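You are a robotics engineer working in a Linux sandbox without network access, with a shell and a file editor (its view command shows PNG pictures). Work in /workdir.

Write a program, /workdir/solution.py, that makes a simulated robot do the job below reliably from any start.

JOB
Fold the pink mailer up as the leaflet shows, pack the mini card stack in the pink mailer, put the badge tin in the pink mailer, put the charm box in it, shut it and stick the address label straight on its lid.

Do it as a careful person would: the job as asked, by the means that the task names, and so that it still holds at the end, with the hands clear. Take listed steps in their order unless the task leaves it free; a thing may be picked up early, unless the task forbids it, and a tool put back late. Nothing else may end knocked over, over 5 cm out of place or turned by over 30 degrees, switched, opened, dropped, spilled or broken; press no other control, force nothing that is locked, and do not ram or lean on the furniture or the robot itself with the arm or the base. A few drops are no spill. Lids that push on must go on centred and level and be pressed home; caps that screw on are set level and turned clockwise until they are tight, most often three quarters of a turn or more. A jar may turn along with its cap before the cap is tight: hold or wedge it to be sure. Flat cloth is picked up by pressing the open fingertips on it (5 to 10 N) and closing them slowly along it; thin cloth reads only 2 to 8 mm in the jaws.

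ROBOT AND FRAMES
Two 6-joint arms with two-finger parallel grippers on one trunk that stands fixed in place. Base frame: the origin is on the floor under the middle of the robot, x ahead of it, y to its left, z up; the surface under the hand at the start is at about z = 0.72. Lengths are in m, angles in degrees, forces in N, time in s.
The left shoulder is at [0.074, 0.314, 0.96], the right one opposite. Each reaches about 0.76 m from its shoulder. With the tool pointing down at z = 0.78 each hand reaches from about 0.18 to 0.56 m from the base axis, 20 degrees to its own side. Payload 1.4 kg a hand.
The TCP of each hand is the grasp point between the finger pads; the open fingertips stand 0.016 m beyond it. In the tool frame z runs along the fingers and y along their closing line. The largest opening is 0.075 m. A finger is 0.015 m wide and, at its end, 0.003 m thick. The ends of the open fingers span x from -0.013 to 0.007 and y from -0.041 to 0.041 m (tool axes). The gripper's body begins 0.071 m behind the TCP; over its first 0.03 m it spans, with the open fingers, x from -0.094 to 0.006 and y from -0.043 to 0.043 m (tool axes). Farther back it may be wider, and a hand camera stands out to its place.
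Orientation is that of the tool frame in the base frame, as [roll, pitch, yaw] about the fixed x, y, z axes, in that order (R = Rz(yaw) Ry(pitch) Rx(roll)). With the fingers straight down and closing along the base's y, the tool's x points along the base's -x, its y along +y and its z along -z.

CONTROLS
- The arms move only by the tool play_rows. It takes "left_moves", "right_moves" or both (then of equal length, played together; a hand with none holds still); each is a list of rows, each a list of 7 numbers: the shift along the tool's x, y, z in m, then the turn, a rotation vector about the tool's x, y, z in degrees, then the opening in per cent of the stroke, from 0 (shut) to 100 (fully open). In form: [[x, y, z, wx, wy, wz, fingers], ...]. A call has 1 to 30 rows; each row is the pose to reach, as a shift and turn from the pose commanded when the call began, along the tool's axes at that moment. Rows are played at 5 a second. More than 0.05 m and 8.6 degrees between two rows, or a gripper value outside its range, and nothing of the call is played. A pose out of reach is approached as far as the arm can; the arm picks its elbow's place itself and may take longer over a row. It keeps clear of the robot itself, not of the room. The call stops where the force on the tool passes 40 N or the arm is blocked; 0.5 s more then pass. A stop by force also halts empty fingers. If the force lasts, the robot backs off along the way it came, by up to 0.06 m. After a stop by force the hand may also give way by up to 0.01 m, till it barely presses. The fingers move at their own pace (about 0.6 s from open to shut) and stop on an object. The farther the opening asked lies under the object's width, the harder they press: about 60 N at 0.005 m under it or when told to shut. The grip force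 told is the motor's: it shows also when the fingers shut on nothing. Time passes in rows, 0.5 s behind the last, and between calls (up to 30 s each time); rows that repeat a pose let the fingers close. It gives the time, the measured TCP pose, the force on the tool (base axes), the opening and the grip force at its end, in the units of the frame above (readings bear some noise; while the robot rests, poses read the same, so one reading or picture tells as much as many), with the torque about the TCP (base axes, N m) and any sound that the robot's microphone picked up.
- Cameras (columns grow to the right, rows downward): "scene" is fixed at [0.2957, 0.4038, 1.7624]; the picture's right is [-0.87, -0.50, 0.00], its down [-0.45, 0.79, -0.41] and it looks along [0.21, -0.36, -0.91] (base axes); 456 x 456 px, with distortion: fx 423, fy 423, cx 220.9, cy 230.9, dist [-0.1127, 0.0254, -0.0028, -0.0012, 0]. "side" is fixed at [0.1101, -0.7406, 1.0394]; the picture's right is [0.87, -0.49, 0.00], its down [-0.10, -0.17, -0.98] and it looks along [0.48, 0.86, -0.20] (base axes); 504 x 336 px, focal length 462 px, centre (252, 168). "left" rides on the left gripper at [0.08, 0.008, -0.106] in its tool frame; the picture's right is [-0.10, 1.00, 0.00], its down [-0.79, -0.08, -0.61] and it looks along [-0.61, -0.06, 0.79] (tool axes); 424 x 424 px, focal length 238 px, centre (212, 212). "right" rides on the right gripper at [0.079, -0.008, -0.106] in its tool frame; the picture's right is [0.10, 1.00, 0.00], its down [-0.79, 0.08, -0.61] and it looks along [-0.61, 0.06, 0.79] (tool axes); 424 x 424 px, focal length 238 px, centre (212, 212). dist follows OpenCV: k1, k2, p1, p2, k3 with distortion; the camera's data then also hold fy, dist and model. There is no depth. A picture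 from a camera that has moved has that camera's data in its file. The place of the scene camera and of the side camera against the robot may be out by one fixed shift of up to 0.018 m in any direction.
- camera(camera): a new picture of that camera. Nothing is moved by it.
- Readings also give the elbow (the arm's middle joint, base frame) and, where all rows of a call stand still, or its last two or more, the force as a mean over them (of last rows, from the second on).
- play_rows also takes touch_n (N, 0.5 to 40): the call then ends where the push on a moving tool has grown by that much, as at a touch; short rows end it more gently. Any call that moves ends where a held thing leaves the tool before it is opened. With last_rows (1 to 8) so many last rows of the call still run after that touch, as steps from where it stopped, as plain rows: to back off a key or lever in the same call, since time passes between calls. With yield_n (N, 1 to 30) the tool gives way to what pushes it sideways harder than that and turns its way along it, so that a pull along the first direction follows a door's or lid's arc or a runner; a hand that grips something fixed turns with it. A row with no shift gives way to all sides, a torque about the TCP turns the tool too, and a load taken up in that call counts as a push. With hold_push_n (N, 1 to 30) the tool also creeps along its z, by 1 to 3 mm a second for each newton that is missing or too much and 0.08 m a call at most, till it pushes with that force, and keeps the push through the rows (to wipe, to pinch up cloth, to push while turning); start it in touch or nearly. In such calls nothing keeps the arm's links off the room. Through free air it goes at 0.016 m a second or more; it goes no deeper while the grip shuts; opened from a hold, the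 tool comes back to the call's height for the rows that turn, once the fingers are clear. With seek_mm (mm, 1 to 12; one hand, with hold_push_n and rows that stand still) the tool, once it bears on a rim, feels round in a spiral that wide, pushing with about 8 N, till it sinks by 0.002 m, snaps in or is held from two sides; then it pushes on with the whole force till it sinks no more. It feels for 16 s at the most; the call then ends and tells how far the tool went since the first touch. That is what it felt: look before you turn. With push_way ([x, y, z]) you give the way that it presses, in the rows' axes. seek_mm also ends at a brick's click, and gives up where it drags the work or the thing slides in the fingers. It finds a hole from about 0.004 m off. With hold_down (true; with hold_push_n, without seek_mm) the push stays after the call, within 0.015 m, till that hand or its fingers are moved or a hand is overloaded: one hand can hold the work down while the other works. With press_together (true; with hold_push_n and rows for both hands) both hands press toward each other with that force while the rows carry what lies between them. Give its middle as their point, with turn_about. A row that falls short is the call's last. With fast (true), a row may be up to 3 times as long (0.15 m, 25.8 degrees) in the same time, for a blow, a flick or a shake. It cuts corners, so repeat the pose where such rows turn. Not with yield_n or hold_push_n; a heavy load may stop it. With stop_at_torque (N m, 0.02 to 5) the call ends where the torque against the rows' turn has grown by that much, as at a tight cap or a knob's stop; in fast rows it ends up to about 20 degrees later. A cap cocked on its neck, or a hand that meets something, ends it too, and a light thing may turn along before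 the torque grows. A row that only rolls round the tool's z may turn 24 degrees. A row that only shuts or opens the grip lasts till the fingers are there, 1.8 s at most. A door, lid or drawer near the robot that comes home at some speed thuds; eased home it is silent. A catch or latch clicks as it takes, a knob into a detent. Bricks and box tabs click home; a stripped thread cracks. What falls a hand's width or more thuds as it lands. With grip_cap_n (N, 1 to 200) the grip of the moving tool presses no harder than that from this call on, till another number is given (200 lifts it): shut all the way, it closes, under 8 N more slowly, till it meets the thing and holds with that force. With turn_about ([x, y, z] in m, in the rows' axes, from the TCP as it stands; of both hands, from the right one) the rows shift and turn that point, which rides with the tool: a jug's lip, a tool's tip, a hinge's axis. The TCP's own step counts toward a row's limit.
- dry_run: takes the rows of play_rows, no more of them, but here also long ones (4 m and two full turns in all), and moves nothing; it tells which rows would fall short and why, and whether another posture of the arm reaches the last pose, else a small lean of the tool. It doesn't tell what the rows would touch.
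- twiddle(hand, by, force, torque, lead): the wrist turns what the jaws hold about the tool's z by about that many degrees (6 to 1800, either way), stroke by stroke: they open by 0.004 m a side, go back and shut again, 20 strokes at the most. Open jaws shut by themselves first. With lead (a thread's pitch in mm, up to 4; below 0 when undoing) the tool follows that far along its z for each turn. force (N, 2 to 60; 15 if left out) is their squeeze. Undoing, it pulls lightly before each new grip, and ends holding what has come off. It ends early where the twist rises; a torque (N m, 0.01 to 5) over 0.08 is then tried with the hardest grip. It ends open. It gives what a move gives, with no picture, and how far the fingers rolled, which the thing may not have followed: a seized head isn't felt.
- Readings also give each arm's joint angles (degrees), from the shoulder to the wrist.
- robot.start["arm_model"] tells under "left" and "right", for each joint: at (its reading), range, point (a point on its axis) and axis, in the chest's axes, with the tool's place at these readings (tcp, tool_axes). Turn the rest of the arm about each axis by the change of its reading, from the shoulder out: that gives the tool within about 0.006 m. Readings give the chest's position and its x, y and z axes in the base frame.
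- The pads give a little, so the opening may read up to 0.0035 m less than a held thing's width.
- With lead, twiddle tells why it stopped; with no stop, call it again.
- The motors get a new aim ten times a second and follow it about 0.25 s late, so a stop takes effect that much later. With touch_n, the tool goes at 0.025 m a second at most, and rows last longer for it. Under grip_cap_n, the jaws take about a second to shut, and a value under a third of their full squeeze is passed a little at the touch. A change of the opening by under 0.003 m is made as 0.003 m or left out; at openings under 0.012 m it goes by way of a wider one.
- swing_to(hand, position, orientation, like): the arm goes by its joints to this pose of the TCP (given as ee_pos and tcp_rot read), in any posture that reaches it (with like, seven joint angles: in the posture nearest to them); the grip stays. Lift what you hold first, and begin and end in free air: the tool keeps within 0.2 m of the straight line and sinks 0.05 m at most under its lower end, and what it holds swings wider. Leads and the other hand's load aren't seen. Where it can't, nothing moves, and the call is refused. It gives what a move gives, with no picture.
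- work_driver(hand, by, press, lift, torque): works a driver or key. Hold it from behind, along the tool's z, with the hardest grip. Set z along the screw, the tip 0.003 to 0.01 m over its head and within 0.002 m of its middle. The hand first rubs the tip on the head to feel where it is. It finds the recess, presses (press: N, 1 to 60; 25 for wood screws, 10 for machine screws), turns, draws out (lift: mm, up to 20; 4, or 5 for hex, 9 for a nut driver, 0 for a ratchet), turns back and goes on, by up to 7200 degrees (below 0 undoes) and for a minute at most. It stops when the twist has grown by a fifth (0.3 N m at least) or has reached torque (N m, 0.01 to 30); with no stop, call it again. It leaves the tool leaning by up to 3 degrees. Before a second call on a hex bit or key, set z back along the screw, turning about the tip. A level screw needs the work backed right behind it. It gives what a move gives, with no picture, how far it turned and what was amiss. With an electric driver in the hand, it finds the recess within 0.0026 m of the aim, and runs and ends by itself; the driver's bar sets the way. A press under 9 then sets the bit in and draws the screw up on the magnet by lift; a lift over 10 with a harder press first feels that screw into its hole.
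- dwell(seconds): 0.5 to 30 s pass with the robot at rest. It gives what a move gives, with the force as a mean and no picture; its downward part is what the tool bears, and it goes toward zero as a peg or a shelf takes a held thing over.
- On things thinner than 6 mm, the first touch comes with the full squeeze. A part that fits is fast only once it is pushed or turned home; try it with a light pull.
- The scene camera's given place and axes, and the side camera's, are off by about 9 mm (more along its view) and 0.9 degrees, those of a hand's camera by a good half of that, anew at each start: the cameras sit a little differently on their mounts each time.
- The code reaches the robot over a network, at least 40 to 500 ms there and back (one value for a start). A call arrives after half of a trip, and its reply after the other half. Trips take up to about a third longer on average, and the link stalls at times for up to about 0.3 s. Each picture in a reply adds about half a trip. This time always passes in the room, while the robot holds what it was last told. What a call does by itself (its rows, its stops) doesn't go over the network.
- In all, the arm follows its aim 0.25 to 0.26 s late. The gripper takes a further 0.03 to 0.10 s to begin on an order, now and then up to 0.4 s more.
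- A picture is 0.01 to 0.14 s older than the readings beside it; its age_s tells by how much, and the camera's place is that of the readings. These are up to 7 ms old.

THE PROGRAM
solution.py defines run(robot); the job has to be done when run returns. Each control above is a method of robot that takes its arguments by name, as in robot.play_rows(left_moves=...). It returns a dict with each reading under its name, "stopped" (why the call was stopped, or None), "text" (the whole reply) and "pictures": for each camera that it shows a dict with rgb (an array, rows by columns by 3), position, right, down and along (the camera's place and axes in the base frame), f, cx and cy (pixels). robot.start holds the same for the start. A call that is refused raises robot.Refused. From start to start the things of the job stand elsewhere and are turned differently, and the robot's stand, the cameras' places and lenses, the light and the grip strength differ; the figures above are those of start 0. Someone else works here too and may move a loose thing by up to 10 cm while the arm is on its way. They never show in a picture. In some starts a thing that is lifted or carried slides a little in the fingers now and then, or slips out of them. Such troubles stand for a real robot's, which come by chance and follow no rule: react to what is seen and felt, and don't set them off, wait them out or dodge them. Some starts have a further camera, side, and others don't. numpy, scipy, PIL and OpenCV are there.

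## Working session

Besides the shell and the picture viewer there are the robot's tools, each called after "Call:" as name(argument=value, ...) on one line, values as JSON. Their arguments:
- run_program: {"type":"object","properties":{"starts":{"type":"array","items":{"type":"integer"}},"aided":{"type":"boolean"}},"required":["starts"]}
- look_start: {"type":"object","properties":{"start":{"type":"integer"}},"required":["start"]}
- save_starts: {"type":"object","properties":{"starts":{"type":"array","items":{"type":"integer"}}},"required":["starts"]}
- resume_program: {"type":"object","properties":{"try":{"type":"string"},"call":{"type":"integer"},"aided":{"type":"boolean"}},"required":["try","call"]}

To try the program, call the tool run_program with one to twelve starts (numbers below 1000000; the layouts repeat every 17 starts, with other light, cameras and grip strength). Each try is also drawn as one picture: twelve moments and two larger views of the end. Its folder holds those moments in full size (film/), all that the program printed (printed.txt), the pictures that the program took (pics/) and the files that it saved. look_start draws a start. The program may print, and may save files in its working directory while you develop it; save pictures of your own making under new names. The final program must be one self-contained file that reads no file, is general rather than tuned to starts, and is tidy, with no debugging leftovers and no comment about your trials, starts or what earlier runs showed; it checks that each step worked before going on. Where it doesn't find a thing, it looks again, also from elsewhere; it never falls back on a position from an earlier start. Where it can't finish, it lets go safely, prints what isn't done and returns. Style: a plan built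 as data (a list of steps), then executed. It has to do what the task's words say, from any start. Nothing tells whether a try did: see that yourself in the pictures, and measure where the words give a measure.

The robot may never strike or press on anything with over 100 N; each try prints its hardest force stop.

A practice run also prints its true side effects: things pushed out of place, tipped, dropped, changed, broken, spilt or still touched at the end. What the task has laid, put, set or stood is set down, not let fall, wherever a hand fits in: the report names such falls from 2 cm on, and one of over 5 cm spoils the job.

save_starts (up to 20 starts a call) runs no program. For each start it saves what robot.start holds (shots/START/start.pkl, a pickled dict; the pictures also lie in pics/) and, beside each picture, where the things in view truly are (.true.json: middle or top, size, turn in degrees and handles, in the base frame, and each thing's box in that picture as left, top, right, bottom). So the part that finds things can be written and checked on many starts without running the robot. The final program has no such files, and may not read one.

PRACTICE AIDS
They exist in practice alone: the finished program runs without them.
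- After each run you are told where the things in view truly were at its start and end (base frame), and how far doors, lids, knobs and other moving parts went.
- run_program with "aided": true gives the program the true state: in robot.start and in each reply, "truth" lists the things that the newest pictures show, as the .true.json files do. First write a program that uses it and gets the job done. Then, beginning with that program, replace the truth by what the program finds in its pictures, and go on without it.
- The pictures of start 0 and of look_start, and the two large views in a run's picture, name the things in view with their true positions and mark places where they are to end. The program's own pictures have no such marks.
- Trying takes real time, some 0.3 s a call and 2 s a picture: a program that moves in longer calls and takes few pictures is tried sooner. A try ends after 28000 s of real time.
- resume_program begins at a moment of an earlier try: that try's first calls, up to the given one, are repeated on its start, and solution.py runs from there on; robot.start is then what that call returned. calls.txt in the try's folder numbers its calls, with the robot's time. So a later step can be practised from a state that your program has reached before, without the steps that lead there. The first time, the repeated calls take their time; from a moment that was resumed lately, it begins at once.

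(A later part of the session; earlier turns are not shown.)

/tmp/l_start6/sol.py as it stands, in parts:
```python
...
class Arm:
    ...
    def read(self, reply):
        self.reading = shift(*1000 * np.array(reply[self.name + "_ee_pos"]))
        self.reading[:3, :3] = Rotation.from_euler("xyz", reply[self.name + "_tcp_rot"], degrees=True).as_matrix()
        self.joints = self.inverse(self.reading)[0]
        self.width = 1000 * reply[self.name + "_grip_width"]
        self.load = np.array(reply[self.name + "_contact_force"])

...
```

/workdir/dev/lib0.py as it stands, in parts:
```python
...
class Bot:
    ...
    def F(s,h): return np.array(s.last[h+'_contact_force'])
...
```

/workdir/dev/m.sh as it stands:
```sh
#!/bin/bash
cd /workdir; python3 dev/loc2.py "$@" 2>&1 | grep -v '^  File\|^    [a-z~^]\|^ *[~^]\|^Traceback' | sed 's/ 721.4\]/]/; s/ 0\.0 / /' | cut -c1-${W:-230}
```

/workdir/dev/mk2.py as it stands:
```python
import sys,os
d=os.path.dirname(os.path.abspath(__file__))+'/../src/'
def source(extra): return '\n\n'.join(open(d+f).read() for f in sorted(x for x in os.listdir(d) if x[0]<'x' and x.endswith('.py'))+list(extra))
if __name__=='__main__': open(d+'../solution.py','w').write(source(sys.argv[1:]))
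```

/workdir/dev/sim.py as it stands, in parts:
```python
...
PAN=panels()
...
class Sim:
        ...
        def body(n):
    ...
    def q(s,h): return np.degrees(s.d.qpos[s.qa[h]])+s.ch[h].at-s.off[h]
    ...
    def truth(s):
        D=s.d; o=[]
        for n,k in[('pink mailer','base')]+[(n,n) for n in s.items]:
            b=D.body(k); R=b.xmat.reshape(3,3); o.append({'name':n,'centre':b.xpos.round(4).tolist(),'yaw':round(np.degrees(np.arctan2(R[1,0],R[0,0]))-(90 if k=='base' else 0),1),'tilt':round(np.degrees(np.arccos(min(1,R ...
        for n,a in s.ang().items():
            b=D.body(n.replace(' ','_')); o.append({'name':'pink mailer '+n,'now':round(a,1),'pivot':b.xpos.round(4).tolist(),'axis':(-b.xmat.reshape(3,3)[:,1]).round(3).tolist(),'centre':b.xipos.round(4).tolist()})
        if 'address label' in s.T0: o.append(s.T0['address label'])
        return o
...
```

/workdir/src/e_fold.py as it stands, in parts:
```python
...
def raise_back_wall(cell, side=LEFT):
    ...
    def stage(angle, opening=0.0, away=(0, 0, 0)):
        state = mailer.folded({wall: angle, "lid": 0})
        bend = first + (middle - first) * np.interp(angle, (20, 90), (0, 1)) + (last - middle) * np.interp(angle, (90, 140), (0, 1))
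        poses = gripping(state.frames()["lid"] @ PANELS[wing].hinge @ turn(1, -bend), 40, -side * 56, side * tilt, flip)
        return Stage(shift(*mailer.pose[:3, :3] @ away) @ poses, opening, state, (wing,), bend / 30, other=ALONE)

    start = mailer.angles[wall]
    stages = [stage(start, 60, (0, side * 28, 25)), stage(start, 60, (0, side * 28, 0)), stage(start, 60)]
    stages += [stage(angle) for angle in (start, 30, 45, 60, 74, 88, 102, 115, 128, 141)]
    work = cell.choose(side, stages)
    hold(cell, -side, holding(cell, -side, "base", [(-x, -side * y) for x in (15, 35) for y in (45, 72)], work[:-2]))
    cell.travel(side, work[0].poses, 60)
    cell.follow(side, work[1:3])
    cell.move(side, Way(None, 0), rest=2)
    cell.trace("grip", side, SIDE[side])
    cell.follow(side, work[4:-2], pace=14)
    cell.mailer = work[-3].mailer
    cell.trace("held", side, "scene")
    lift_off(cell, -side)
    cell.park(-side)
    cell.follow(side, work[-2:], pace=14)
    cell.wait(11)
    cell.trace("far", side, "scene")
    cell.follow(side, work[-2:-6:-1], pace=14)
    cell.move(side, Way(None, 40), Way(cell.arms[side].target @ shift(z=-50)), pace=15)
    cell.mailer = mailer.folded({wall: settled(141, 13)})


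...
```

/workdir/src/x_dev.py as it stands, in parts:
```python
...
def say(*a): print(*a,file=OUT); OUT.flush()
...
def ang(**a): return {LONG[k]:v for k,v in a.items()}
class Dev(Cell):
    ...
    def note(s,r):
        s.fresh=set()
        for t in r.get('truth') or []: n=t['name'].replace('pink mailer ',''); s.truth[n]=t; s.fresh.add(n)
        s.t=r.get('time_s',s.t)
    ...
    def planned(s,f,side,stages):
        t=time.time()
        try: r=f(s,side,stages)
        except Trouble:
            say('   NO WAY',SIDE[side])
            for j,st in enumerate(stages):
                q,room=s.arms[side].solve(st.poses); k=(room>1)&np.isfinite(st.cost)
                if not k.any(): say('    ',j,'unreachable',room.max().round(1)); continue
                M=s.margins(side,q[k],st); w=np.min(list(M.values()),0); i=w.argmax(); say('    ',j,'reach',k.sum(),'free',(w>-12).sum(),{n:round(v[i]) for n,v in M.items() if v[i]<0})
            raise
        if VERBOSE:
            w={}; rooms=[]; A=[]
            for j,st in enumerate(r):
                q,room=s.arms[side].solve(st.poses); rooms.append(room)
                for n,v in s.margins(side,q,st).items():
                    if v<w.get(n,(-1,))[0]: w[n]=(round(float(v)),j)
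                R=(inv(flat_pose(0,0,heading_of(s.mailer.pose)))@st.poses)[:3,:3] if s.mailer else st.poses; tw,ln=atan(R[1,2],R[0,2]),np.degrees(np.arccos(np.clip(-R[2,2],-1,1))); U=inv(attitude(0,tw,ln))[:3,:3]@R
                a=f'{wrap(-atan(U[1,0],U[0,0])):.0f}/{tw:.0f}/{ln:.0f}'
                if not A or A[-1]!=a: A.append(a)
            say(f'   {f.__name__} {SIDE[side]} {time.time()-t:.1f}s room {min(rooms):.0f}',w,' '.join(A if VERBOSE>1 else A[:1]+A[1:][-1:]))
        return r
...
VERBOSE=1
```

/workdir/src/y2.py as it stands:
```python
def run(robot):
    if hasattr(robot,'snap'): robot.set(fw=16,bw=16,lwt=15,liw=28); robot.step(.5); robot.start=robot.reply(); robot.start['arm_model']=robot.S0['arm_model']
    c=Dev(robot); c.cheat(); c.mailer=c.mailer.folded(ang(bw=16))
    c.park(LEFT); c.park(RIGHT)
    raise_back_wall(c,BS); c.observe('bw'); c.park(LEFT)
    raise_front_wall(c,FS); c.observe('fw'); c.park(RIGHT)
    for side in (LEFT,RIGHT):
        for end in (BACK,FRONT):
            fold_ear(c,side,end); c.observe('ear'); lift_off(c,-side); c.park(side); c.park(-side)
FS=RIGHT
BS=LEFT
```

```bash
cd /workdir && cat dev/sim.py
```

```text
"""Local stand-in for the robot: my own rough model, for trying paths before the real simulator."""
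import numpy as np, mujoco as mj, pickle, json, glob, cv2, sys, os, copy
from scipy.spatial.transform import Rotation as Rot
from scipy.spatial import ConvexHull
HERE=os.path.dirname(os.path.abspath(__file__))
exec(open(HERE+'/lib0.py').read().split('class Bot')[0]); exec(open(HERE+'/kin.py').read())
KP=np.array([80,80,80,20,20,20.]); KV=np.array([5,5,5,1.5,1.5,1.5]); DEAD=np.array([.27,.68,.42,.4,.5,.4])
T=0.0029; H=('left','right'); DT=0.002
f=lambda v:' '.join('%.6g'%x for x in np.ravel(v))
def quat(R): return f(np.roll(Rot.from_matrix(R).as_quat(),1))
def truth_of(s):
    D={}
    for p in glob.glob(f'{HERE}/../shots/{s}/pics/*.true.json'):
        d=json.load(open(p))
        for t in (d if isinstance(d,list) else d.get('things',d)): D[t['name']]=t
    return D
def rect(a0,a1,w): return [(a0,-w),(a1,-w),(a1,w),(a0,w)]
# name: parent, hinge place in parent (u,v), turn of u axis, outline (u out from hinge, v along it) in mm, hinge length
def panels():
    P={'base':(None,(0,0),0,rect(-51.5,51.5,88.2),0)}
    P['front wall']=('base',(-51.5,0),180,rect(0,62.5,84.9),170)
    P['back wall']=('base',(51.5,0),0,rect(0,63.3,84.9),170)
    P['lid']=('back wall',(63.3,0),0,rect(0,99.8,77.3),154)
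    P['tuck flap']=('lid',(99.8,0),0,[(0,-72.5),(38.5,-72.5),(50.5,-67.5),(55.5,-55.5),(55.5,55.5),(50.5,67.5),(38.5,72.5),(0,72.5)],148)
    for n,s in(('left',1),('right',-1)):
        ear=[(0,3.3),(43,3.3),(47,7),(47,44.8),(21.2,59.7),(0,59.7)]
        P[n+' front ear']=('front wall',(0,-s*84.9),-s*90,[(u,s*v) for u,v in ear],58)
        P[n+' back ear']=('back wall',(0,s*84.9),s*90,[(u,-s*v) for u,v in ear],58)
        P[n+' outer wall']=('base',(0,s*88.25),s*90,rect(0,63,53),103)
        P[n+' wall top']=(n+' outer wall',(63,0),0,rect(0,7,49),100)
        P[n+' inner wall']=(n+' wall top',(7,0),0,[(0,-49),(60.4,-46),(60.4,46),(0,49)],96)
        P[n+' lid wing']=('lid',(0,s*77.3),s*90,[(u,-s*v) for u,v in[(0,.8),(12,5.4),(24,11.2),(38,23.6),(53.4,43.6),(53.4,73.3),(0,92.5)]],93)
    return P
PAN=panels()
def finger(sg):
    a=[(x,sg*y,0.016-h) for h,x,y in[(0,-.005,0),(0,.007,0),(0,-.005,.003),(0,.007,.003),(.041,-.031,0),(.041,-.031,.006),(.041,.007,0),(.041,.007,.0145)]]
    b=[(x,sg*y,0.016-h) for h,x,y in[(.041,-.031,0),(.041,-.031,.006),(.041,.007,0),(.041,.007,.0145),(.06,-.084,0),(.06,-.084,.005),(.07,-.094,0),(.07,-.094,.006),(.07,.007,0),(.07,.007,.022)]]
    return a,b
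def hands_model(ch,h):
    """Capsules (link index, a, b, radius) in the model's reference posture."""
    p=ch.pt; t=lambda *v: ch.tcp+ch.R0@A(*v); up=np.cross(ch.ax[2],p[3]-p[2]); up/=np.linalg.norm(up); up*=np.sign(up[2]); cy=.008 if h=='left' else -.008
    return [(1,p[1],p[2],.036),(2,p[2]+0.03*up,p[3],.033),(3,p[3]-.012*ch.ax[3],p[3]+.012*ch.ax[3],.033),(3,p[4]-.012*ch.ax[4],p[4]+.01*ch.ax[4],.031),(4,t(-.044,0,-.2),t(-.044,0,-.15),.03),(5,t(-.044,0,-.15),t(-.044,0,-.105),.03),(5,t(-.02,cy,-.125),t(.07,cy,-.112),.005),(5,t(.08,cy,-.106),t(.088,cy,-.115),.014)]
class Refused(Exception): pass
class Sim:
    Refused=Refused
    def __init__(s,layout=6,pose=None,err=0,seed=0,mu_table=0.6,mu_card=0.4,mu_finger=1.0,items=True):
        s.S0=S=pickle.load(open(f'{HERE}/../shots/{layout}/start.pkl','rb')); s.T0=TR=truth_of(layout); s.rng=np.random.default_rng(seed)
        s.ch={h:Chain(S['arm_model'][h],np.array(S['chest position'])) for h in H}
        m=TR['pink mailer']; x,y,az=pose or (m['centre'][0],m['centre'][1],m['yaw']+90)
        meshes=[]; s.col={}
        def mesh(n,v): meshes.append(f'<mesh name="{n}" vertex="{f(v)}"/>'); return n
        def body(n):
            par,(u,v),tn,poly,L=PAN[n]; k=n.replace(' ','_')
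            g=mesh(k,[(a/1e3,b/1e3,z) for a,b in poly for z in(-T/2,T/2)])
            kids=''.join(body(c) for c in PAN if PAN[c][0]==n)
            geo=f'<geom name="{k}" class="card" type="mesh" mesh="{g}"/>'
            if len(poly)==4 and 'inner' not in n: geo=f'<geom name="{k}" class="card" type="box" pos="{(poly[0][0]+poly[1][0])/2e3} 0 0" size="{(poly[1][0]-poly[0][0])/2e3} {poly[2][1]/1e3} {T/2}"/>'
            if par is None: return f'<body name="{k}" pos="{x} {y} {0.72+T/2}" euler="0 0 {az}"><freejoint name="box"/>{geo}{kids}</body>'
            K=0.0017*57.3*L/100
            return f'<body name="{k}" pos="{u/1e3} {v/1e3} 0" euler="0 0 {tn}"><joint name="{k}" axis="0 -1 0" range="-30 174" stiffness="{K}" damping="{K*0.02}" frictionloss="{K/57.3}" armature="1e-5" solreffriction="0.004 1" solimpfriction="0.99 0.999 0.001"/>{geo}{kids}</body>'
        arms=''; act=''; eq=''
        for h in H:
            ch=s.ch[h]; caps=hands_model(ch,h); o=''; prev=np.zeros(3)
            for i in range(6):
                o+=f'<body name="{h}{i}" pos="{f(ch.pt[i]-prev)}" gravcomp="1"><inertial pos="{f((ch.pt[min(i+1,5)]-ch.pt[i])/2)}" mass="{[.2,1.3,.9,.45,.35,.4][i]}" diaginertia=".002 .002 .002"/><joint name="{h}{i}" axis="{f(ch.ax[i])}" armature="{.032 if i<3 else .004}" frictionloss="{KP[i]*np.radians(DEAD[i])}" solimpfriction="0.99 0.999 0.001" solreffriction="0.004 1"/>'
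                for j,(k,a,b,r) in enumerate(caps):
                    if k==i: o+=f'<geom name="{h}_cap{j}" class="arm" type="capsule" fromto="{f(a-ch.pt[i])} {f(b-ch.pt[i])}" size="{r}"/>'
                prev=ch.pt[i]; act+=f'<position joint="{h}{i}" kp="{KP[i]}" kv="{KV[i]}"/>'
            o+=f'<body name="{h}_tool" pos="{f(ch.tcp-prev)}" quat="{quat(ch.R0)}" gravcomp="1"><inertial pos="-.04 0 -.08" mass=".1" diaginertia="1e-4 1e-4 1e-4"/><geom name="{h}_rail" class="arm" type="mesh" mesh="{mesh(h+"rail",[(a,b,c) for a in(-.094,.006) for b in(-.043,.043) for c in(-.054,-.084)])}"/>'
            for sg in(1,-1):
                o+=f'<body name="{h}_f{sg}" gravcomp="1"><inertial pos="0 0 -.03" mass=".07" diaginertia="5e-5 5e-5 5e-5"/><joint name="{h}_f{sg}" type="slide" axis="0 {sg} 0" range="0 .0375" armature=".5"/>'+''.join(f'<geom name="{h}_f{sg}_{j}" class="arm" type="mesh" mesh="{mesh(f"{h}f{sg}{j}",v)}"/>' for j,v in enumerate(finger(sg)))+'</body>'
            arms+=o+'</body>'*7
            eq+=f'<joint joint1="{h}_f1" joint2="{h}_f-1" solref=".004 1" solimp=".99 .999 .001"/>'
        for h in H: act+=f'<position name="{h}g" joint="{h}_f1" kp="48000" kv="400" forcerange="-120 120"/>'
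        room='<geom name="table" class="room" type="box" pos=".65 0 .7" size=".6 .9 .02" rgba=".72 .6 .42 1"/><geom name="beam" class="room" type="box" pos=".055 0 .85" size=".11 .4 .025" rgba=".2 .2 .2 1"/>'
        if 'address label' in TR:
            l=TR['address label']; room+=f'<body pos="{f(l["centre"][:2])} .757" euler="0 0 {l["yaw"]+90}"><geom name="feeder" class="room" type="box" pos=".044 0 0" size=".06 .059 .037" rgba=".2 .22 .25 1"/><geom name="label" class="room" type="box" pos="0 0 .038" size=".039 .027 .0005" rgba="1 1 1 1"/></body>'
        s.items=[]
        for n,c in(('mini card stack','.9 .9 .85'),('badge tin','.9 .75 .1'),('charm box','.4 .2 .6')):
            if items and n in TR:
                t=TR[n]; z=np.array(t['size'])/2; s.items.append(n)
                g=f'type="cylinder" size="{z[0]} {z[2]}"' if 'tin' in n else f'type="box" size="{f(z)}"'
                room+=f'<geom class="room" type="box" pos="{f(t["centre"][:2])} .723" euler="0 0 {t["yaw"]}" size=".055 .05 .003" rgba=".15 .25 .45 1"/><body name="{n}" pos="{f(t["centre"])}" euler="0 0 {t["yaw"]}"><freejoint/><geom name="{n}" {g} mass=".04" contype="2" conaffinity="7" friction="{mu_card}" rgba="{c} 1"/></body>'
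        xml=f'''<mujoco><option timestep="{DT}" integrator="implicitfast" cone="elliptic" impratio="20"><flag multiccd="enable"/></option>
        <default><geom solref=".004 1" solimp=".98 .999 .0005" condim="3"/>
        <default class="card"><geom density="110" contype="2" conaffinity="7" friction="{mu_card}" rgba=".88 .6 .7 1"/></default>
        <default class="room"><geom contype="1" conaffinity="6" friction="{mu_table}"/></default>
        <default class="arm"><geom contype="4" conaffinity="3" friction="{mu_finger} .005" condim="4" mass="0" rgba=".25 .25 .27 1"/></default></default>
        <worldbody>{room}{body('base')}{arms}</worldbody><asset>{''.join(meshes)}</asset><equality>{eq}</equality><actuator>{act}</actuator></mujoco>'''
        s.m=M=mj.MjModel.from_xml_string(xml); s.d=D=mj.MjData(M)
        s.hn=[n for n in PAN if n!='base']; s.hq=np.array([M.joint(n.replace(' ','_')).qposadr[0] for n in s.hn]); s.rest=np.zeros(len(s.hn))
        s.qa={h:np.array([M.joint(f'{h}{i}').qposadr[0] for i in range(6)]) for h in H}
        s.off={h:s.rng.normal(size=6)*err*A(.3,.4,.6,1.2,1.2,1.5) for h in H}
        s.aim={h:s.ch[h].at.copy() for h in H}; s.flt={h:s.aim[h].copy() for h in H}; s.cmd={h:s.ch[h].fk(s.aim[h]) for h in H}; s.g={h:100. for h in H}; s.gf=dict(s.g); s.cap={h:60 for h in H}
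        for h in H:
            D.qpos[s.qa[h]]=np.radians(s.off[h])
            for sg in(1,-1): D.joint(f'{h}_f{sg}').qpos=.0375
        s.latched=set(); s.hits={}; s.n=0; s.film=[]; s.filming=0; s.near={}; s.verbose=True; s.polys=None
        s.cams={c:{k:v for k,v in S['pictures'][c].items() if k!='rgb'} for c in('scene','side') if c in S['pictures']}
        s.step(0.1); s.start=s.reply(); s.start['arm_model']=S['arm_model']
    # state
    def snap(s): return pickle.dumps(({k:getattr(s,k) for k in('rest','aim','flt','cmd','g','gf','cap','latched','n')},s.d.qpos.copy(),s.d.qvel.copy(),s.d.time))
    def load(s,b):
        k,q,v,t=pickle.loads(b); s.__dict__.update(k); s.d.qpos[:]=q; s.d.qvel[:]=v; s.d.time=t; s.m.qpos_spring[s.hq]=np.radians(s.rest); mj.mj_forward(s.m,s.d); s.step(.02); s.start=s.reply(); s.start['arm_model']=s.S0['arm_model']
    def set(s,**a):
        for n,v in a.items():
            i=[''.join(w[0] for w in x.split()) for x in s.hn].index(n); s.rest[i]=v; s.d.qpos[s.hq[i]]=np.radians(v)
        s.m.qpos_spring[s.hq]=np.radians(s.rest); mj.mj_forward(s.m,s.d)
    def q(s,h): return np.degrees(s.d.qpos[s.qa[h]])+s.ch[h].at-s.off[h]
    def ang(s): return dict(zip(s.hn,np.degrees(s.d.qpos[s.hq])))
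    def step(s,t):
        M,D=s.m,s.d
        for _ in range(int(round(t/.02))):
            for k,h in enumerate(H):
                s.flt[h]+=(s.aim[h]-s.flt[h])*.12; D.ctrl[6*k:6*k+6]=np.radians(s.flt[h]-s.ch[h].at+s.off[h])
                s.gf[h]+=np.clip(s.g[h]-s.gf[h],-3.4,3.4); D.ctrl[12+k]=s.gf[h]*.000375-(.003 if s.gf[h]<.5 else 0); M.actuator_forcerange[12+k,0]=-2*s.cap[h]
            th=np.degrees(D.qpos[s.hq]); r=s.rest
            r[:]=np.maximum(r,np.where(th>7,.5*(th-7),-99)); r+=np.maximum(0,np.where(th>7,.68*(th-7),-99)-r)*.02/11; r[:]=np.minimum(r,th+21)
            for n in('left','right'):
                i=[s.hn.index(n+x) for x in(' outer wall',' wall top',' inner wall')]
                if n not in s.latched and abs(th[i[0]]-90)<8 and th[i].sum()>266: s.latched.add(n); s.sound='click'
                if n in s.latched: r[i]=90
            M.qpos_spring[s.hq]=np.radians(r); mj.mj_step(M,D,10)
            for g1,g2 in D.contact.geom[:D.ncon]:
                if M.geom_contype[g1]==4 or M.geom_contype[g2]==4:
                    a,b=(g1,g2) if M.geom_contype[g1]==4 else (g2,g1); s.hits[(M.geom(a).name,M.geom(b).name or 'mat')]=1
            if s.filming and int(D.time/s.filming+1e-6)!=int((D.time-.02)/s.filming+1e-6): s.film.append(s.view())
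    def wrench(s,h):
        J=s.ch[h].fk(s.q(h),True)[2]; return -np.linalg.lstsq(J.T,KP*np.radians(s.flt[h]-s.q(h)),rcond=1e-3)[0]
    def clearance(s):
        M=s.m; G={h:[i for i in range(M.ngeom) if M.geom(i).name.startswith(h) and M.geom_contype[i]==4] for h in H}; best=(1,'','')
        pairs=[(a,b) for a in G['left'] for b in G['right']]+[(a,M.geom('beam').id) for h in H for a in G[h] if 'cap0' not in M.geom(a).name]
        for a,b in pairs:
            if np.linalg.norm(s.d.geom_xpos[a]-s.d.geom_xpos[b])-M.geom_rbound[a]-M.geom_rbound[b]>.06: continue
            d=mj.mj_geomDistance(M,s.d,a,b,.1,None)
            if d<best[0]: best=(round(d,3),M.geom(a).name,M.geom(b).name)
        return best
    def truth(s):
        D=s.d; o=[]
        for n,k in[('pink mailer','base')]+[(n,n) for n in s.items]:
            b=D.body(k); R=b.xmat.reshape(3,3); o.append({'name':n,'centre':b.xpos.round(4).tolist(),'yaw':round(np.degrees(np.arctan2(R[1,0],R[0,0]))-(90 if k=='base' else 0),1),'tilt':round(np.degrees(np.arccos(min(1,R[2,2]))),1),'size':s.T0[n]['size']})
        for n,a in s.ang().items():
            b=D.body(n.replace(' ','_')); o.append({'name':'pink mailer '+n,'now':round(a,1),'pivot':b.xpos.round(4).tolist(),'axis':(-b.xmat.reshape(3,3)[:,1]).round(3).tolist(),'centre':b.xipos.round(4).tolist()})
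        if 'address label' in s.T0: o.append(s.T0['address label'])
        return o
    def reply(s,stopped=None):
        r={'stopped':stopped,'text':'','time_s':round(s.d.time,1),'pictures':{},'truth':s.truth(),'chest position':s.S0['chest position'],'chest axes':s.S0['chest axes']}
        for k,h in enumerate(H):
            q=s.q(h); p,R=s.ch[h].fk(q); w=s.wrench(h)+s.rng.normal(size=6)*A(.5,.5,.5,.02,.02,.02)
            r.update({h+'_ee_pos':p.round(4).tolist(),h+'_tcp_rot':np.round(rpy_of(R),1).tolist(),h+'_contact_force':w[:3].round(1).tolist(),h+'_wrist_torque':w[3:].round(2).tolist(),h+'_grip_width':round(2*s.d.joint(h+'_f1').qpos[0],4),h+'_finger_force':round(abs(s.d.actuator_force[12+k])/2,1),h+'_joint angles':np.insert(q,2,0).round(1).tolist()})
        if s.__dict__.pop('sound',None): r['sound']='a click'
        return r
    def done(s,stopped=None):
        s.n+=1; return s.reply(stopped)
    def note(s,*a):
        if s.verbose: print('   [sim #%d]'%(s.n+1),*a)
    def check(s):
        c=s.clearance()
        if c[0]<s.near.get('d',1): s.near={'d':c[0],'who':c[1:],'call':s.n+1}
    def play_rows(s,left_moves=None,right_moves=None,fast=False,grip_cap_n=None,touch_n=None):
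        rows={h:np.array(v,float) for h,v in zip(H,(left_moves,right_moves)) if v}; n=len(next(iter(rows.values()))); lim=3 if fast else 1
        for h,v in rows.items():
            w=np.vstack([np.zeros(7),v]); dr=[np.degrees((Rot.from_rotvec(np.radians(a[3:6])).inv()*Rot.from_rotvec(np.radians(b[3:6]))).magnitude()) for a,b in zip(w,w[1:])]
            if len(v)!=n or n>30 or np.linalg.norm(np.diff(w[:,:3],axis=0),axis=1).max()>.05*lim or max(dr)>8.6*lim or v[:,6].min()<0 or v[:,6].max()>100: raise Refused('bad rows')
            if grip_cap_n: s.cap[h]=min(60,grip_cap_n)
        s.step(.2); c0=dict(s.cmd); F0={h:s.wrench(h)[:3] for h in rows}; stopped=None; short=None
        for i in range(n):
            qs={}
            for h,v in rows.items():
                p=c0[h][0]+c0[h][1]@v[i,:3]; R=c0[h][1]@fromrv(v[i,3:6]); q,e=s.ch[h].ik(p,R,s.aim[h])
                if e>3e-3 and not short: short=f'{h} row {i+1} short {e:.3f} q {q.round(0)}'; s.note(short)
                qs[h]=(s.aim[h],q); s.cmd[h]=(p,R); s.g[h]=v[i,6]
            for a in(.5,1):
                for h,(q0,q1) in qs.items(): s.aim[h]=q0+a*(q1-q0)
                s.step(.1)
                for h in rows:
                    if np.linalg.norm(s.wrench(h)[:3])>40 or touch_n and np.linalg.norm(s.wrench(h)[:3]-F0[h])>touch_n: stopped='force on '+h
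                if stopped: break
            s.check()
            if stopped:
                for h in rows: s.aim[h]=s.q(h); s.cmd[h]=s.ch[h].fk(s.aim[h])
                break
        s.step(.5); r=s.done(stopped)
        if short: r['fell short']=short
        return r
    def swing_to(s,hand,position,orientation,like=None):
        p,R=np.array(position),R_of(orientation); q,e=s.ch[hand].ik(p,R,s.aim[hand] if like is None else np.array(like)[[0,1,3,4,5,6]])
        if e>2e-3: q,e=s.ch[hand].ik(p,R)
        if e>2e-3: raise Refused(f'no way there {e:.3f} {q.round(0)}')
        q0=s.aim[hand]; n=int(np.abs(q-q0).max()/5)+5
        for i in range(1,n+1): s.aim[hand]=q0+(q-q0)*(1-np.cos(np.pi*i/n))/2; s.step(.1); s.check()
        s.cmd[hand]=(p,R); s.step(.5); return s.done()
    def dwell(s,seconds): s.step(seconds); return s.done()
    def cam(s,c,true=True):
        if c not in H: return s.cams[c]
        sg=1 if c=='left' else -1; b=s.d.body(c+'_tool'); p,R=(b.xpos,b.xmat.reshape(3,3)) if true else s.ch[c].fk(s.q(c))
        z=A(-.607,-.06*sg,.792); z/=np.linalg.norm(z); x=A(-.1*sg,1,0); x-=z*(x@z); x/=np.linalg.norm(x)
        return dict(position=p+R@A(.0795,.008*sg,-.106),right=R@x,down=R@np.cross(z,x),along=R@z,f=238,cx=212,cy=212)
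    def camera(s,camera):
        s.step(.2); r=s.done()
        if getattr(s,'render',False):
            size={'scene':(456,456),'side':(504,336)}.get(camera,(424,424)); r['pictures'][camera]=dict(s.cam(camera,False),rgb=s.draw(s.cam(camera),size,skip=camera+'_cap'))
        else: r['pictures'][camera]=s.cam(camera,False)
        return r
    # drawing
    def shapes(s):
        M=s.m; s.polys=[]
        for i in range(M.ngeom):
            z=M.geom_size[i]; t=M.geom_type[i]; ring=lambda r,h,n=10:[(r*np.cos(a),r*np.sin(a),h) for a in np.arange(n)*2*np.pi/n]
            if t==6: v=np.array([(a,b,c) for a in(-1,1) for b in(-1,1) for c in(-1,1)])*z
            elif t==5: v=np.array(ring(z[0],z[1],20)+ring(z[0],-z[1],20))
            elif t==3: v=np.array(ring(z[0],z[1]+z[0]*.3,8)+ring(z[0],-z[1]-z[0]*.3,8)+ring(z[0]*.5,z[1]+z[0],8)+ring(z[0]*.5,-z[1]-z[0],8))
            else: k=M.geom_dataid[i]; v=M.mesh_vert[M.mesh_vertadr[k]:][:M.mesh_vertnum[k]].astype(float)
            F=[]
            for e in np.unique(ConvexHull(v).equations.round(4),axis=0):
                w=v[np.abs(v@e[:3]+e[3])<1e-4]
                if len(w)<3: continue
                c=w-w.mean(0); a=c[0]/np.linalg.norm(c[0]); F.append((e[:3],w[np.argsort(np.arctan2(c@np.cross(e[:3],a),c@a))]))
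            s.polys.append(F)
    def draw(s,c,size,skip='zzz',edges=False):
        if s.polys is None: s.shapes()
        W,Hh=size; im=np.full((Hh,W,3),90,'uint8'); zb=np.zeros((Hh,W),'float32'); C=np.array([c['right'],c['down'],c['along']],float); o=np.array(c['position'])
        for i,F in enumerate(s.polys):
            nm=s.m.geom(i).name
            if nm.startswith(skip) or(edges and(nm=='beam' or nm[-4:] in('cap0','cap1'))): continue
            R=s.d.geom_xmat[i].reshape(3,3); t=C@(s.d.geom_xpos[i]-o); CR=C@R; col=s.m.geom_rgba[i,:3]*255
            if edges and s.m.geom_contype[i]==4: col=A(90,120,170) if nm.startswith('left') else A(90,160,110)
            for nrm,w in F:
                v=w@CR.T+t; n=CR@nrm; d=n@v[0]
                if d>=-1e-6 or v[:,2].max()<.02: continue
                if v[:,2].min()<.02:
                    u=[]
                    for a,b in zip(v,np.roll(v,-1,0)):
                        if a[2]>=.02: u.append(a)
                        if(a[2]<.02)!=(b[2]<.02): u.append(a+(b-a)*(.02-a[2])/(b[2]-a[2]))
                    v=np.array(u)
                uv=v[:,:2]/v[:,2:]*c['f']+(c['cx'],c['cy']); x0,y0=np.clip(np.floor(uv.min(0)),0,size).astype(int); x1,y1=np.clip(np.ceil(uv.max(0))+1,0,size).astype(int)
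                if x1<=x0 or y1<=y0: continue
                mk=np.zeros((y1-y0,x1-x0),'uint8'); pts=np.round((uv-(x0,y0))*16).astype('int32'); cv2.fillConvexPoly(mk,pts,1,8,4)
                if edges or s.m.geom_contype[i]==2: cv2.polylines(mk,[pts],True,2,1,8,4)
                iz=np.clip(((np.arange(x0,x1)-c['cx'])[None]*n[0]/c['f']+(np.arange(y0,y1)-c['cy'])[:,None]*n[1]/c['f']+n[2])/d,1/v[:,2].max(),1/v[:,2].min())
                k=(mk>0)&(iz>zb[y0:y1,x0:x1]); zb[y0:y1,x0:x1][k]=iz[k]; sh=col*(.72+.28*((R@nrm)@A(-.35,-.3,.88)))
                im[y0:y1,x0:x1][k]=sh; im[y0:y1,x0:x1][k&(mk==2)]=sh*(.5 if edges else .9)
        return im
    eye=(-150,35,.62); focus=(0,0,.06); vsize=(330,270)
    def view(s,eye=None,focus=None):
        az,el,dist=eye or s.eye; z=-(rot('z',az)@rot('y',-el))[:,0]; x=np.cross(z,A(0,0,1)); x/=np.linalg.norm(x); b=s.d.body('base').xpos
        t=A(b[0],b[1],.72)+(focus or s.focus); W,Hh=s.vsize
        im=s.draw(dict(position=t-dist*z,right=x,down=np.cross(z,x),along=z,f=W*1.5,cx=W/2,cy=Hh/2),s.vsize,edges=True)
        cv2.putText(im,'#%d %.1fs'%(s.n+1,s.d.time),(3,12),0,.4,(255,255,0)); return im
    def sheet(s,path,ims=None,cols=4,most=16):
        ims=ims or s.film
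        if len(ims)>most: ims=[ims[int(round(i))] for i in np.linspace(0,len(ims)-1,most)]
        ims=list(ims)+[ims[0]*0]*(-len(ims)%cols); cv2.imwrite(path,np.vstack([np.hstack(ims[i:i+cols]) for i in range(0,len(ims),cols)])[...,::-1])
if __name__=='__main__':
    import time
    s=Sim(6); t=time.time(); s.dwell(2); print(time.time()-t, sum(s.m.body(n.replace(' ','_')).mass[0] for n in PAN))
    a=s.view((-150,50,.9)); s.set(fw=90,bw=90,rfe=90,rbe=90,lfe=80,lbe=70,row=90,rwt=90,riw=90,low=30,lwt=30,liw=30,rlw=90,llw=90,tf=100); s.step(.5); t=time.time()
    s.sheet(HERE+'/../v/a.png',[a,s.view(),s.view((-90,10,.9)),s.view((180,85,.6))]); print(time.time()-t, {k:round(v) for k,v in s.ang().items()})
```

View /workdir/start0/pics/000_scene.png

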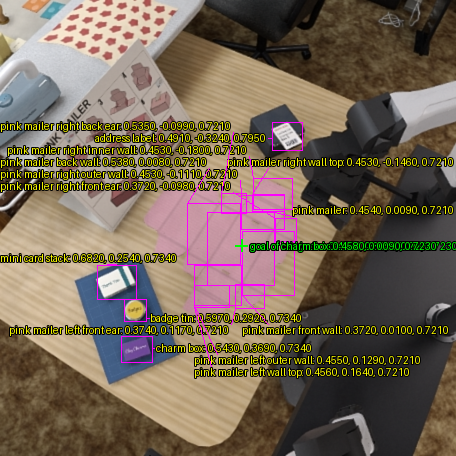

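View /workdir/start0/pics/000_side.png

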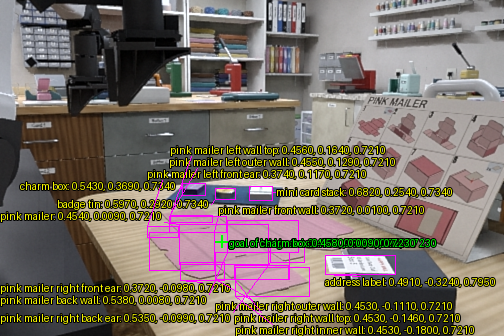

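```bash
cd /workdir && cat dev/loc2.py && sed -i 's/(start, 30, 45, 60, 74, 88, 102, 115, 128, 141)/(start, 30, 45, 60, 74, 88, 102, 115, 125, 134)/; s/settled(141, 13)/settled(134, 17)/; s/cell.wait(11)/cell.wait(15)/' src/e_fold.py && dev/m.sh 6 x_dev.py y2.py film=2 "eye=(-190,25,.8)" "G={'VERBOSE':2}" "pose=(.38,-.05,0)"
```

```text
"""python3 dev/loc2.py START file... [k=v]: run src on the mock; film -> v/a.png"""
import sys,os; sys.path.insert(0,os.path.dirname(__file__))
from sim import *
from mk2 import source
def program(start,*files):
    os.makedirs('/tmp/l_start%s'%start,exist_ok=True); os.chdir('/tmp/l_start%s'%start)
    G={'__name__':'sol'}; open('sol.py','w').write(source(files)); exec(compile(source(files),'/tmp/l_start%s/sol.py'%start,'exec'),G); G['say']=print; return G
def report(s): print('near',s.near,'hits',sorted(set((a[0]+a.split('_',1)[1],b) for a,b in s.hits if not(a.split('_')[1][0]=='f' and a[-1]=='0' and b.replace('_',' ') in list(PAN)+['table']))))
if __name__=='__main__':
    kw={a.split('=')[0]:eval(a.split('=')[1]) for a in sys.argv if '=' in a}; film=kw.pop('film',1); eye=kw.pop('eye',None); win=kw.pop('win',None); over=kw.pop('G',{})
    s=Sim(int(sys.argv[1])%17,**kw); G=program(sys.argv[1],*[a for a in sys.argv[2:] if '=' not in a]); G.update(over); s.filming=film
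    if eye: s.eye=eye
    try: G['run'](s)
    finally:
        report(s)
        if s.film: s.sheet(HERE+'/../v/a.png',s.film[int(win[0]/film):int(win[1]/film)] if win else None)
   choose left 0.1s room 2 {} -15/-92/59 -25/-86/63 -38/-83/69 -54/-84/75 -70/-86/79 -87/-89/80 -101/-89/80 -112/-87/80 -121/-86/81 -130/-85/81
   choose right 2.4s room 15 {} -80/45/36
#7 t18 grip tip[161.9  95.6  46.3] err[ 2.7 -2.8  1.2] F[10.4 -0.3 -1.7] w-2.8 | [384.7 -52.4] -2.9 fw=16 bw=12 l=-2.2 lwt=14 liw=28 llw=0.7
   STOP #8 force on left []
near {'d': 0.055, 'who': ('right_cap2', 'beam'), 'call': 4} hits []
sol.Trouble: a move ended early (force on left)
```

View /workdir/v/a.png

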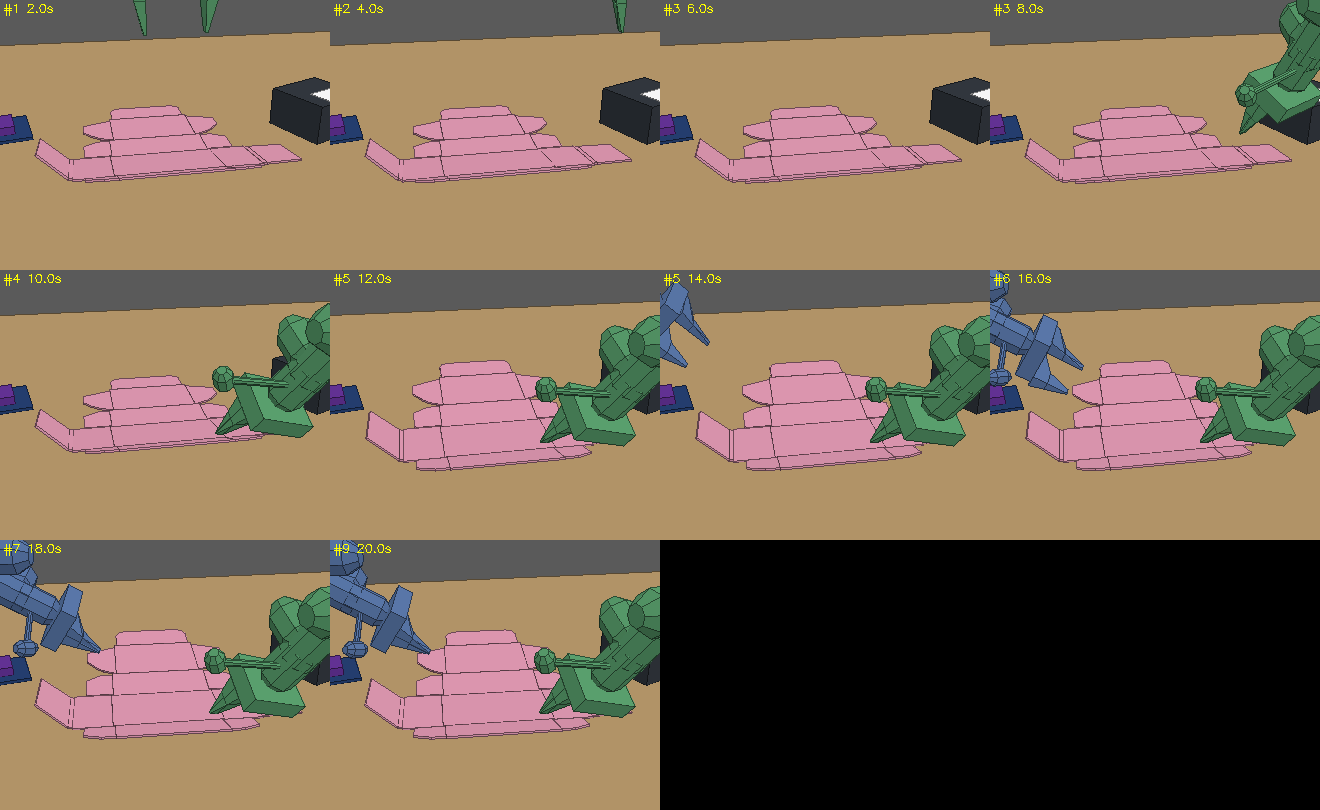

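```bash
cd /workdir && python3 - <<'E'
s=open('dev/sim.py').read()
s=s.replace("s.m=M=mj.MjModel.from_xml_string(xml); s.d=D=mj.MjData(M)","s.m=M=mj.MjModel.from_xml_string(xml); s.d=D=mj.MjData(M)\n        for n in PAN: M.body_invweight0[M.body(n.replace(' ','_')).id]*=STIFF")
s=s.replace("T=0.0029;","STIFF=.25; T=0.0029;")
s=s.replace("s.gf[h]+=np.clip(s.g[h]-s.gf[h],-3.4,3.4); D.ctrl[12+k]=s.gf[h]*.000375-(.003 if s.gf[h]<.5 else 0); M.actuator_forcerange[12+k,0]=-2*s.cap[h]","s.gf[h]+=np.clip(s.g[h]-s.gf[h],-3.4 if s.gf[h]>20 else -1,3.4); D.ctrl[12+k]=s.gf[h]*.000375; M.actuator_forcerange[12+k,0]=-2*s.cap[h]")
open('dev/sim.py','w').write(s)
E
dev/m.sh 6 x_dev.py y2.py film=2 "eye=(-190,25,.8)" "G={'VERBOSE':2}" "pose=(.38,-.05,0)"
```

```text
   choose left 0.1s room 2 {} -15/-92/59 -25/-86/63 -38/-83/69 -54/-84/75 -70/-86/79 -87/-89/80 -101/-89/80 -112/-87/80 -121/-86/81 -130/-85/81
   choose right 2.5s room 15 {} -80/45/36
#7 t18 grip tip[160.6  97.1  46.2] err[ 1.4 -1.3  1.1] F[ 9.3  0.3 -1.9] w1.9 | [381.3 -51.1] -2.3 0.3 fw=15 bw=15 low=-0.5 lwt=15 liw=28 llw=31 row=0.6
   STOP #8 force on left []
near {'d': 0.054, 'who': ('right_cap2', 'beam'), 'call': 8} hits []
sol.Trouble: a move ended early (force on left)
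```

```bash
cd /workdir && python3 - <<'E'
s=open('dev/sim.py').read()
s=s.replace("            if stopped:\n                for h in rows: s.aim","            if stopped:\n                s.note('row',i,{h:s.wrench(h).round(1).tolist() for h in H},s.contacts())\n                for h in rows: s.aim")
s=s.replace("    def wrench(s,h):","""    def contacts(s,least=1):
        o={}; F=np.zeros(6)
        for i in range(s.d.ncon):
            mj.mj_contactForce(s.m,s.d,i,F); k=tuple(s.m.geom(g).name for g in s.d.contact.geom[i]); o[k]=o.get(k,0)+F[0]
        return {k:round(v,1) for k,v in o.items() if v>least}
    def wrench(s,h):""")
open('dev/sim.py','w').write(s)
E
W=600 dev/m.sh 6 x_dev.py y2.py film=.3 "win=(17,21)" "eye=(-190,25,.8)" "G={'VERBOSE':2}" "pose=(.38,-.05,0)"
```

```text
   choose left 0.1s room 2 {} -15/-92/59 -25/-86/63 -38/-83/69 -54/-84/75 -70/-86/79 -87/-89/80 -101/-89/80 -112/-87/80 -121/-86/81 -130/-85/81
   choose right 2.4s room 15 {} -80/45/36
#7 t18 grip tip[160.6  97.1  46.2] err[ 1.4 -1.3  1.1] F[ 9.3  0.3 -1.9] w1.9 | [381.3 -51.1] -2.3 0.3 fw=15 bw=15 low=-0.5 lwt=15 liw=28 llw=31 row=0.6
   [sim #8] row 0 {'left': [54.5, 1.0, -4.7, 1.7, 9.1, -13.2], 'right': [-3.8, -5.2, 23.1, -0.1, -0.0, -0.0]} {('left_lid_wing', 'left_f1_0'): np.float64(15.4), ('left_lid_wing', 'left_f-1_0'): np.float64(21.3)}
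   STOP #8 force on left []
near {'d': 0.054, 'who': ('right_cap2', 'beam'), 'call': 8} hits []
sol.Trouble: a move ended early (force on left)
```

```bash
cd /workdir && python3 - <<'E'
s=open('src/x_dev.py').read()
s=s.replace("                if not A or A[-1]!=a: A.append(a)","                if VERBOSE>2: say('     ',j,q.round(0),room.round(0),a)\n                if not A or A[-1]!=a: A.append(a)")
open('src/x_dev.py','w').write(s)
E
W=200 dev/m.sh 6 x_dev.py y2.py film=0 "G={'VERBOSE':3}" "pose=(.38,-.05,0)" | head -16
```

```text
      0 [ 8. 76. 40. 54. 32. -1.] 7.0 -15/-92/59
      1 [ 8. 79. 40. 51. 32. -1.] 7.0 -15/-92/59
      2 [11. 79. 41. 46. 33.  4.] 7.0 -15/-92/59
      3 [11. 79. 41. 46. 33.  4.] 7.0 -15/-92/59
      4 [11. 62. 72. 19. 31.  2.] 17.0 -25/-86/63
      5 [11. 53. 91. -1. 27. -3.] 13.0 -38/-83/69
      6 [ 11.  46. 104. -17.  22. -10.] 8.0 -54/-84/75
      7 [ 11.  42. 114. -27.  19. -21.] 5.0 -70/-86/79
      8 [ 11.  38. 121. -28.  16. -37.] 2.0 -87/-89/80
      9 [ 13.  35. 132. -41.  17. -46.] 3.0 -101/-89/80
      10 [ 14.  35. 143. -58.  20. -54.] 6.0 -112/-87/80
      11 [ 16.  39. 149. -72.  22. -60.] 8.0 -121/-86/81
      12 [ 17.  45. 153. -85.  24. -65.] 3.0 -130/-85/81
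   choose left 0.1s room 2 {} -15/-92/59 -25/-86/63 -38/-83/69 -54/-84/75 -70/-86/79 -87/-89/80 -101/-89/80 -112/-87/80 -121/-86/81 -130/-85/81
      0 [ 12.  24. 160. -35.  71.  98.] 15.0 -80/45/36
      1 [ 15.  36. 154. -43.  73. 100.] 18.0 -80/45/36
```

```bash
cd /workdir && python3 - <<'E'
s=open('dev/sim.py').read()
s=s.replace("KP*np.radians(s.flt[h]-s.q(h)),rcond","s.d.actuator_force[6*H.index(h):][:6],rcond")
open('dev/sim.py','w').write(s)
E
W=300 dev/m.sh 6 x_dev.py y2.py film=4 "eye=(-190,25,.8)" "G={'VERBOSE':2}" "pose=(.38,-.05,0)"
```

```text
   choose left 0.1s room 2 {} -15/-92/59 -25/-86/63 -38/-83/69 -54/-84/75 -70/-86/79 -87/-89/80 -101/-89/80 -112/-87/80 -121/-86/81 -130/-85/81
   choose right 2.7s room 15 {} -80/45/36
#7 t18 grip tip[160.6  97.1  46.2] err[ 1.4 -1.3  1.1] F[ 8.7  0.1 -1.9] w1.9 | [381.3 -51.1] -2.3 0.3 fw=15 bw=15 low=-0.5 lwt=15 liw=28 llw=31 row=0.6
#8 t23 held tip[  8.8 105.5 108.2] err[5.5 3.7 1.7] F[2.7 5.2 6.3] w2.0 | [347.7 -62.1 721.5] 6.0 fw=16 bw=70 l=45 tf=0.5 lwt=14 liw=27 llw=-5.3
#12 t46 far tip[-27.4 100.5  88.7] err[ 0.5 -1.2  3.3] F[2.2 1.1 5.4] w0.8 | [339.9 -44.7 722.2] 7.6 0.5 fw=16 bw=92 l=43 lwt=14 liw=27 llw=-7.9
#14 t50 bw | [358.2 -35.5] 2.9 fw=15 bw=53 l=24 lwt=14 liw=27 llw=11 rfe=0.6 rbe=-0.9
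near {'d': 0.046, 'who': ('left_cap2', 'beam'), 'call': 13} hits [('lf-1_1', 'left_lid_wing'), ('lf1_1', 'left_lid_wing')]
sol.Trouble: no free path for the left hand
```

```bash
cd /workdir && python3 - <<'E'
s=open('dev/sim.py').read()
s=s.replace("            if s.filming and int(","""            if getattr(s,'log',None) and s.log[0]<D.time<s.log[1] and int(D.time/s.log[2]+1e-6)!=int((D.time-.02)/s.log[2]+1e-6):
                t=s.truth()[0]; print('  t%.1f'%D.time,(np.array(t['centre'])*1e3).round(0),round(t['yaw']+90),t['tilt'],' '.join(''.join(w[0] for w in n.split())+'=%.0f'%a for n,a in s.ang().items() if abs(a)>3),' '.join('%s:%s=%.0f'%(sh(a),sh(b),v) for (a,b),v in s.contacts().items()))
            if s.filming and int(""")
s=s.replace("class Refused","sh=lambda n:n[0]+n.split('_',1)[1] if '_f1' in n or '_f-' in n or '_cap' in n or 'rail' in n else ''.join(w[0] for w in n.split('_')) if '_' in n else n\nclass Refused")
open('dev/sim.py','w').write(s)
s=open('dev/loc2.py').read()
s=s.replace("over=kw.pop('G',{})","over=kw.pop('G',{}); log=kw.pop('log',None)").replace("s.filming=film","s.filming=film; s.log=log")
open('dev/loc2.py','w').write(s)
E
W=200 dev/m.sh 6 x_dev.py y2.py film=.4 "win=(18,24)" "log=(18,24,.5)" "eye=(-100,15,.6)" "G={'VERBOSE':0}" "pose=(.38,-.05,0)"
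```

```text
  t18.0 [383. -52. 722.] -2 fw=16 bw=14 lwt=15 liw=28 llw=31 table:base=7 table:row=4 base:rf-1_0=13 llw:lf1_0=34 llw:lf-1_0=32
  t18.5 [382. -52. 721.] -2 fw=15 bw=15 lwt=14 liw=28 llw=31 table:base=16 table:low=1 table:row=10 base:rf-1_0=27 llw:lf1_0=34 llw:lf-1_0=33
  t19.0 [379. -51. 722.] -2 0.3 fw=16 bw=21 lwt=15 liw=28 llw=28 table:base=6 table:row=2 base:rf-1_0=11 llw:lf1_0=31 llw:lf-1_0=31
  t19.5 [375. -52. 723.] -2 0.8 fw=15 bw=29 l=5 lwt=15 liw=28 llw=25 table:base=9 table:row=4 base:rf-1_0=16 llw:lf1_0=21 llw:lf-1_0=29
  t20.0 [370. -53. 724.] -2 1.4 fw=16 bw=36 l=10 lwt=15 liw=28 llw=19 table:base=7 table:row=6 base:rf-1_0=14 llw:lf1_0=22 llw:lf-1_0=20
  t20.5 [363. -55. 726.] 0 2.7 fw=16 bw=41 l=17 lwt=15 liw=28 llw=12 row=3 table:base=9 table:row=4 base:rf-1_0=14 llw:lf1_0=20 llw:lf-1_0=18
  t21.0 [356. -59. 726.] 2 2.7 fw=16 bw=46 l=24 lwt=15 liw=28 llw=6 table:base=28 table:row=21 base:rf-1_0=43 llw:lf1_0=28 llw:lf-1_0=20
  t21.5 [350. -61. 726.] 4 2.6 fw=16 bw=51 l=32 lwt=15 liw=28 row=3 table:base=2 llw:lf1_0=20 llw:lf-1_0=16
  t22.0 [346. -63. 724.] 6 1.3 fw=16 bw=56 l=38 lwt=15 liw=28 llw=-4 base:rf-1_0=2 bw:llw=17 bw:rlw=13 llw:lf1_0=11 llw:lf-1_0=15
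  t22.5 [345. -63. 721.] 6 fw=16 bw=64 l=45 lwt=14 liw=27 llw=-6 table:base=15 table:low=3 table:row=6 base:rf-1_0=20 bw:llw=34 bw:rlw=34 llw:lf1_0=34 llw:lf-1_0=32
  t23.0 [348. -62. 722.] 6 fw=16 bw=70 l=45 lwt=14 liw=27 llw=-5 table:base=20 table:row=12 base:rf-1_0=26 bw:llw=33 bw:rlw=30 llw:lf1_0=14 llw:lf-1_0=13
  t23.5 [349. -61. 721.] 6 0.1 fw=16 bw=72 l=45 lwt=14 liw=27 llw=-6 table:base=32 table:low=2 table:row=18 base:rf-1_0=36 bw:llw=30 bw:rlw=30 llw:lf1_0=28 llw:lf-1_0=20
  t24.0 [347. -62. 722.] 4 0.3 fw=16 bw=73 l=42 lwt=14 liw=27 llw=-4 table:base=1 bw:llw=28 bw:rlw=25 llw:lf1_0=23 llw:lf-1_0=18
#14 t50 bw | [358.2 -35.5] 2.9 fw=15 bw=53 l=24 lwt=14 liw=27 llw=11 rfe=0.6 rbe=-0.9
near {'d': 0.046, 'who': ('left_cap2', 'beam'), 'call': 13} hits [('lf-1_1', 'left_lid_wing'), ('lf1_1', 'left_lid_wing')]
sol.Trouble: no free path for the left hand
```

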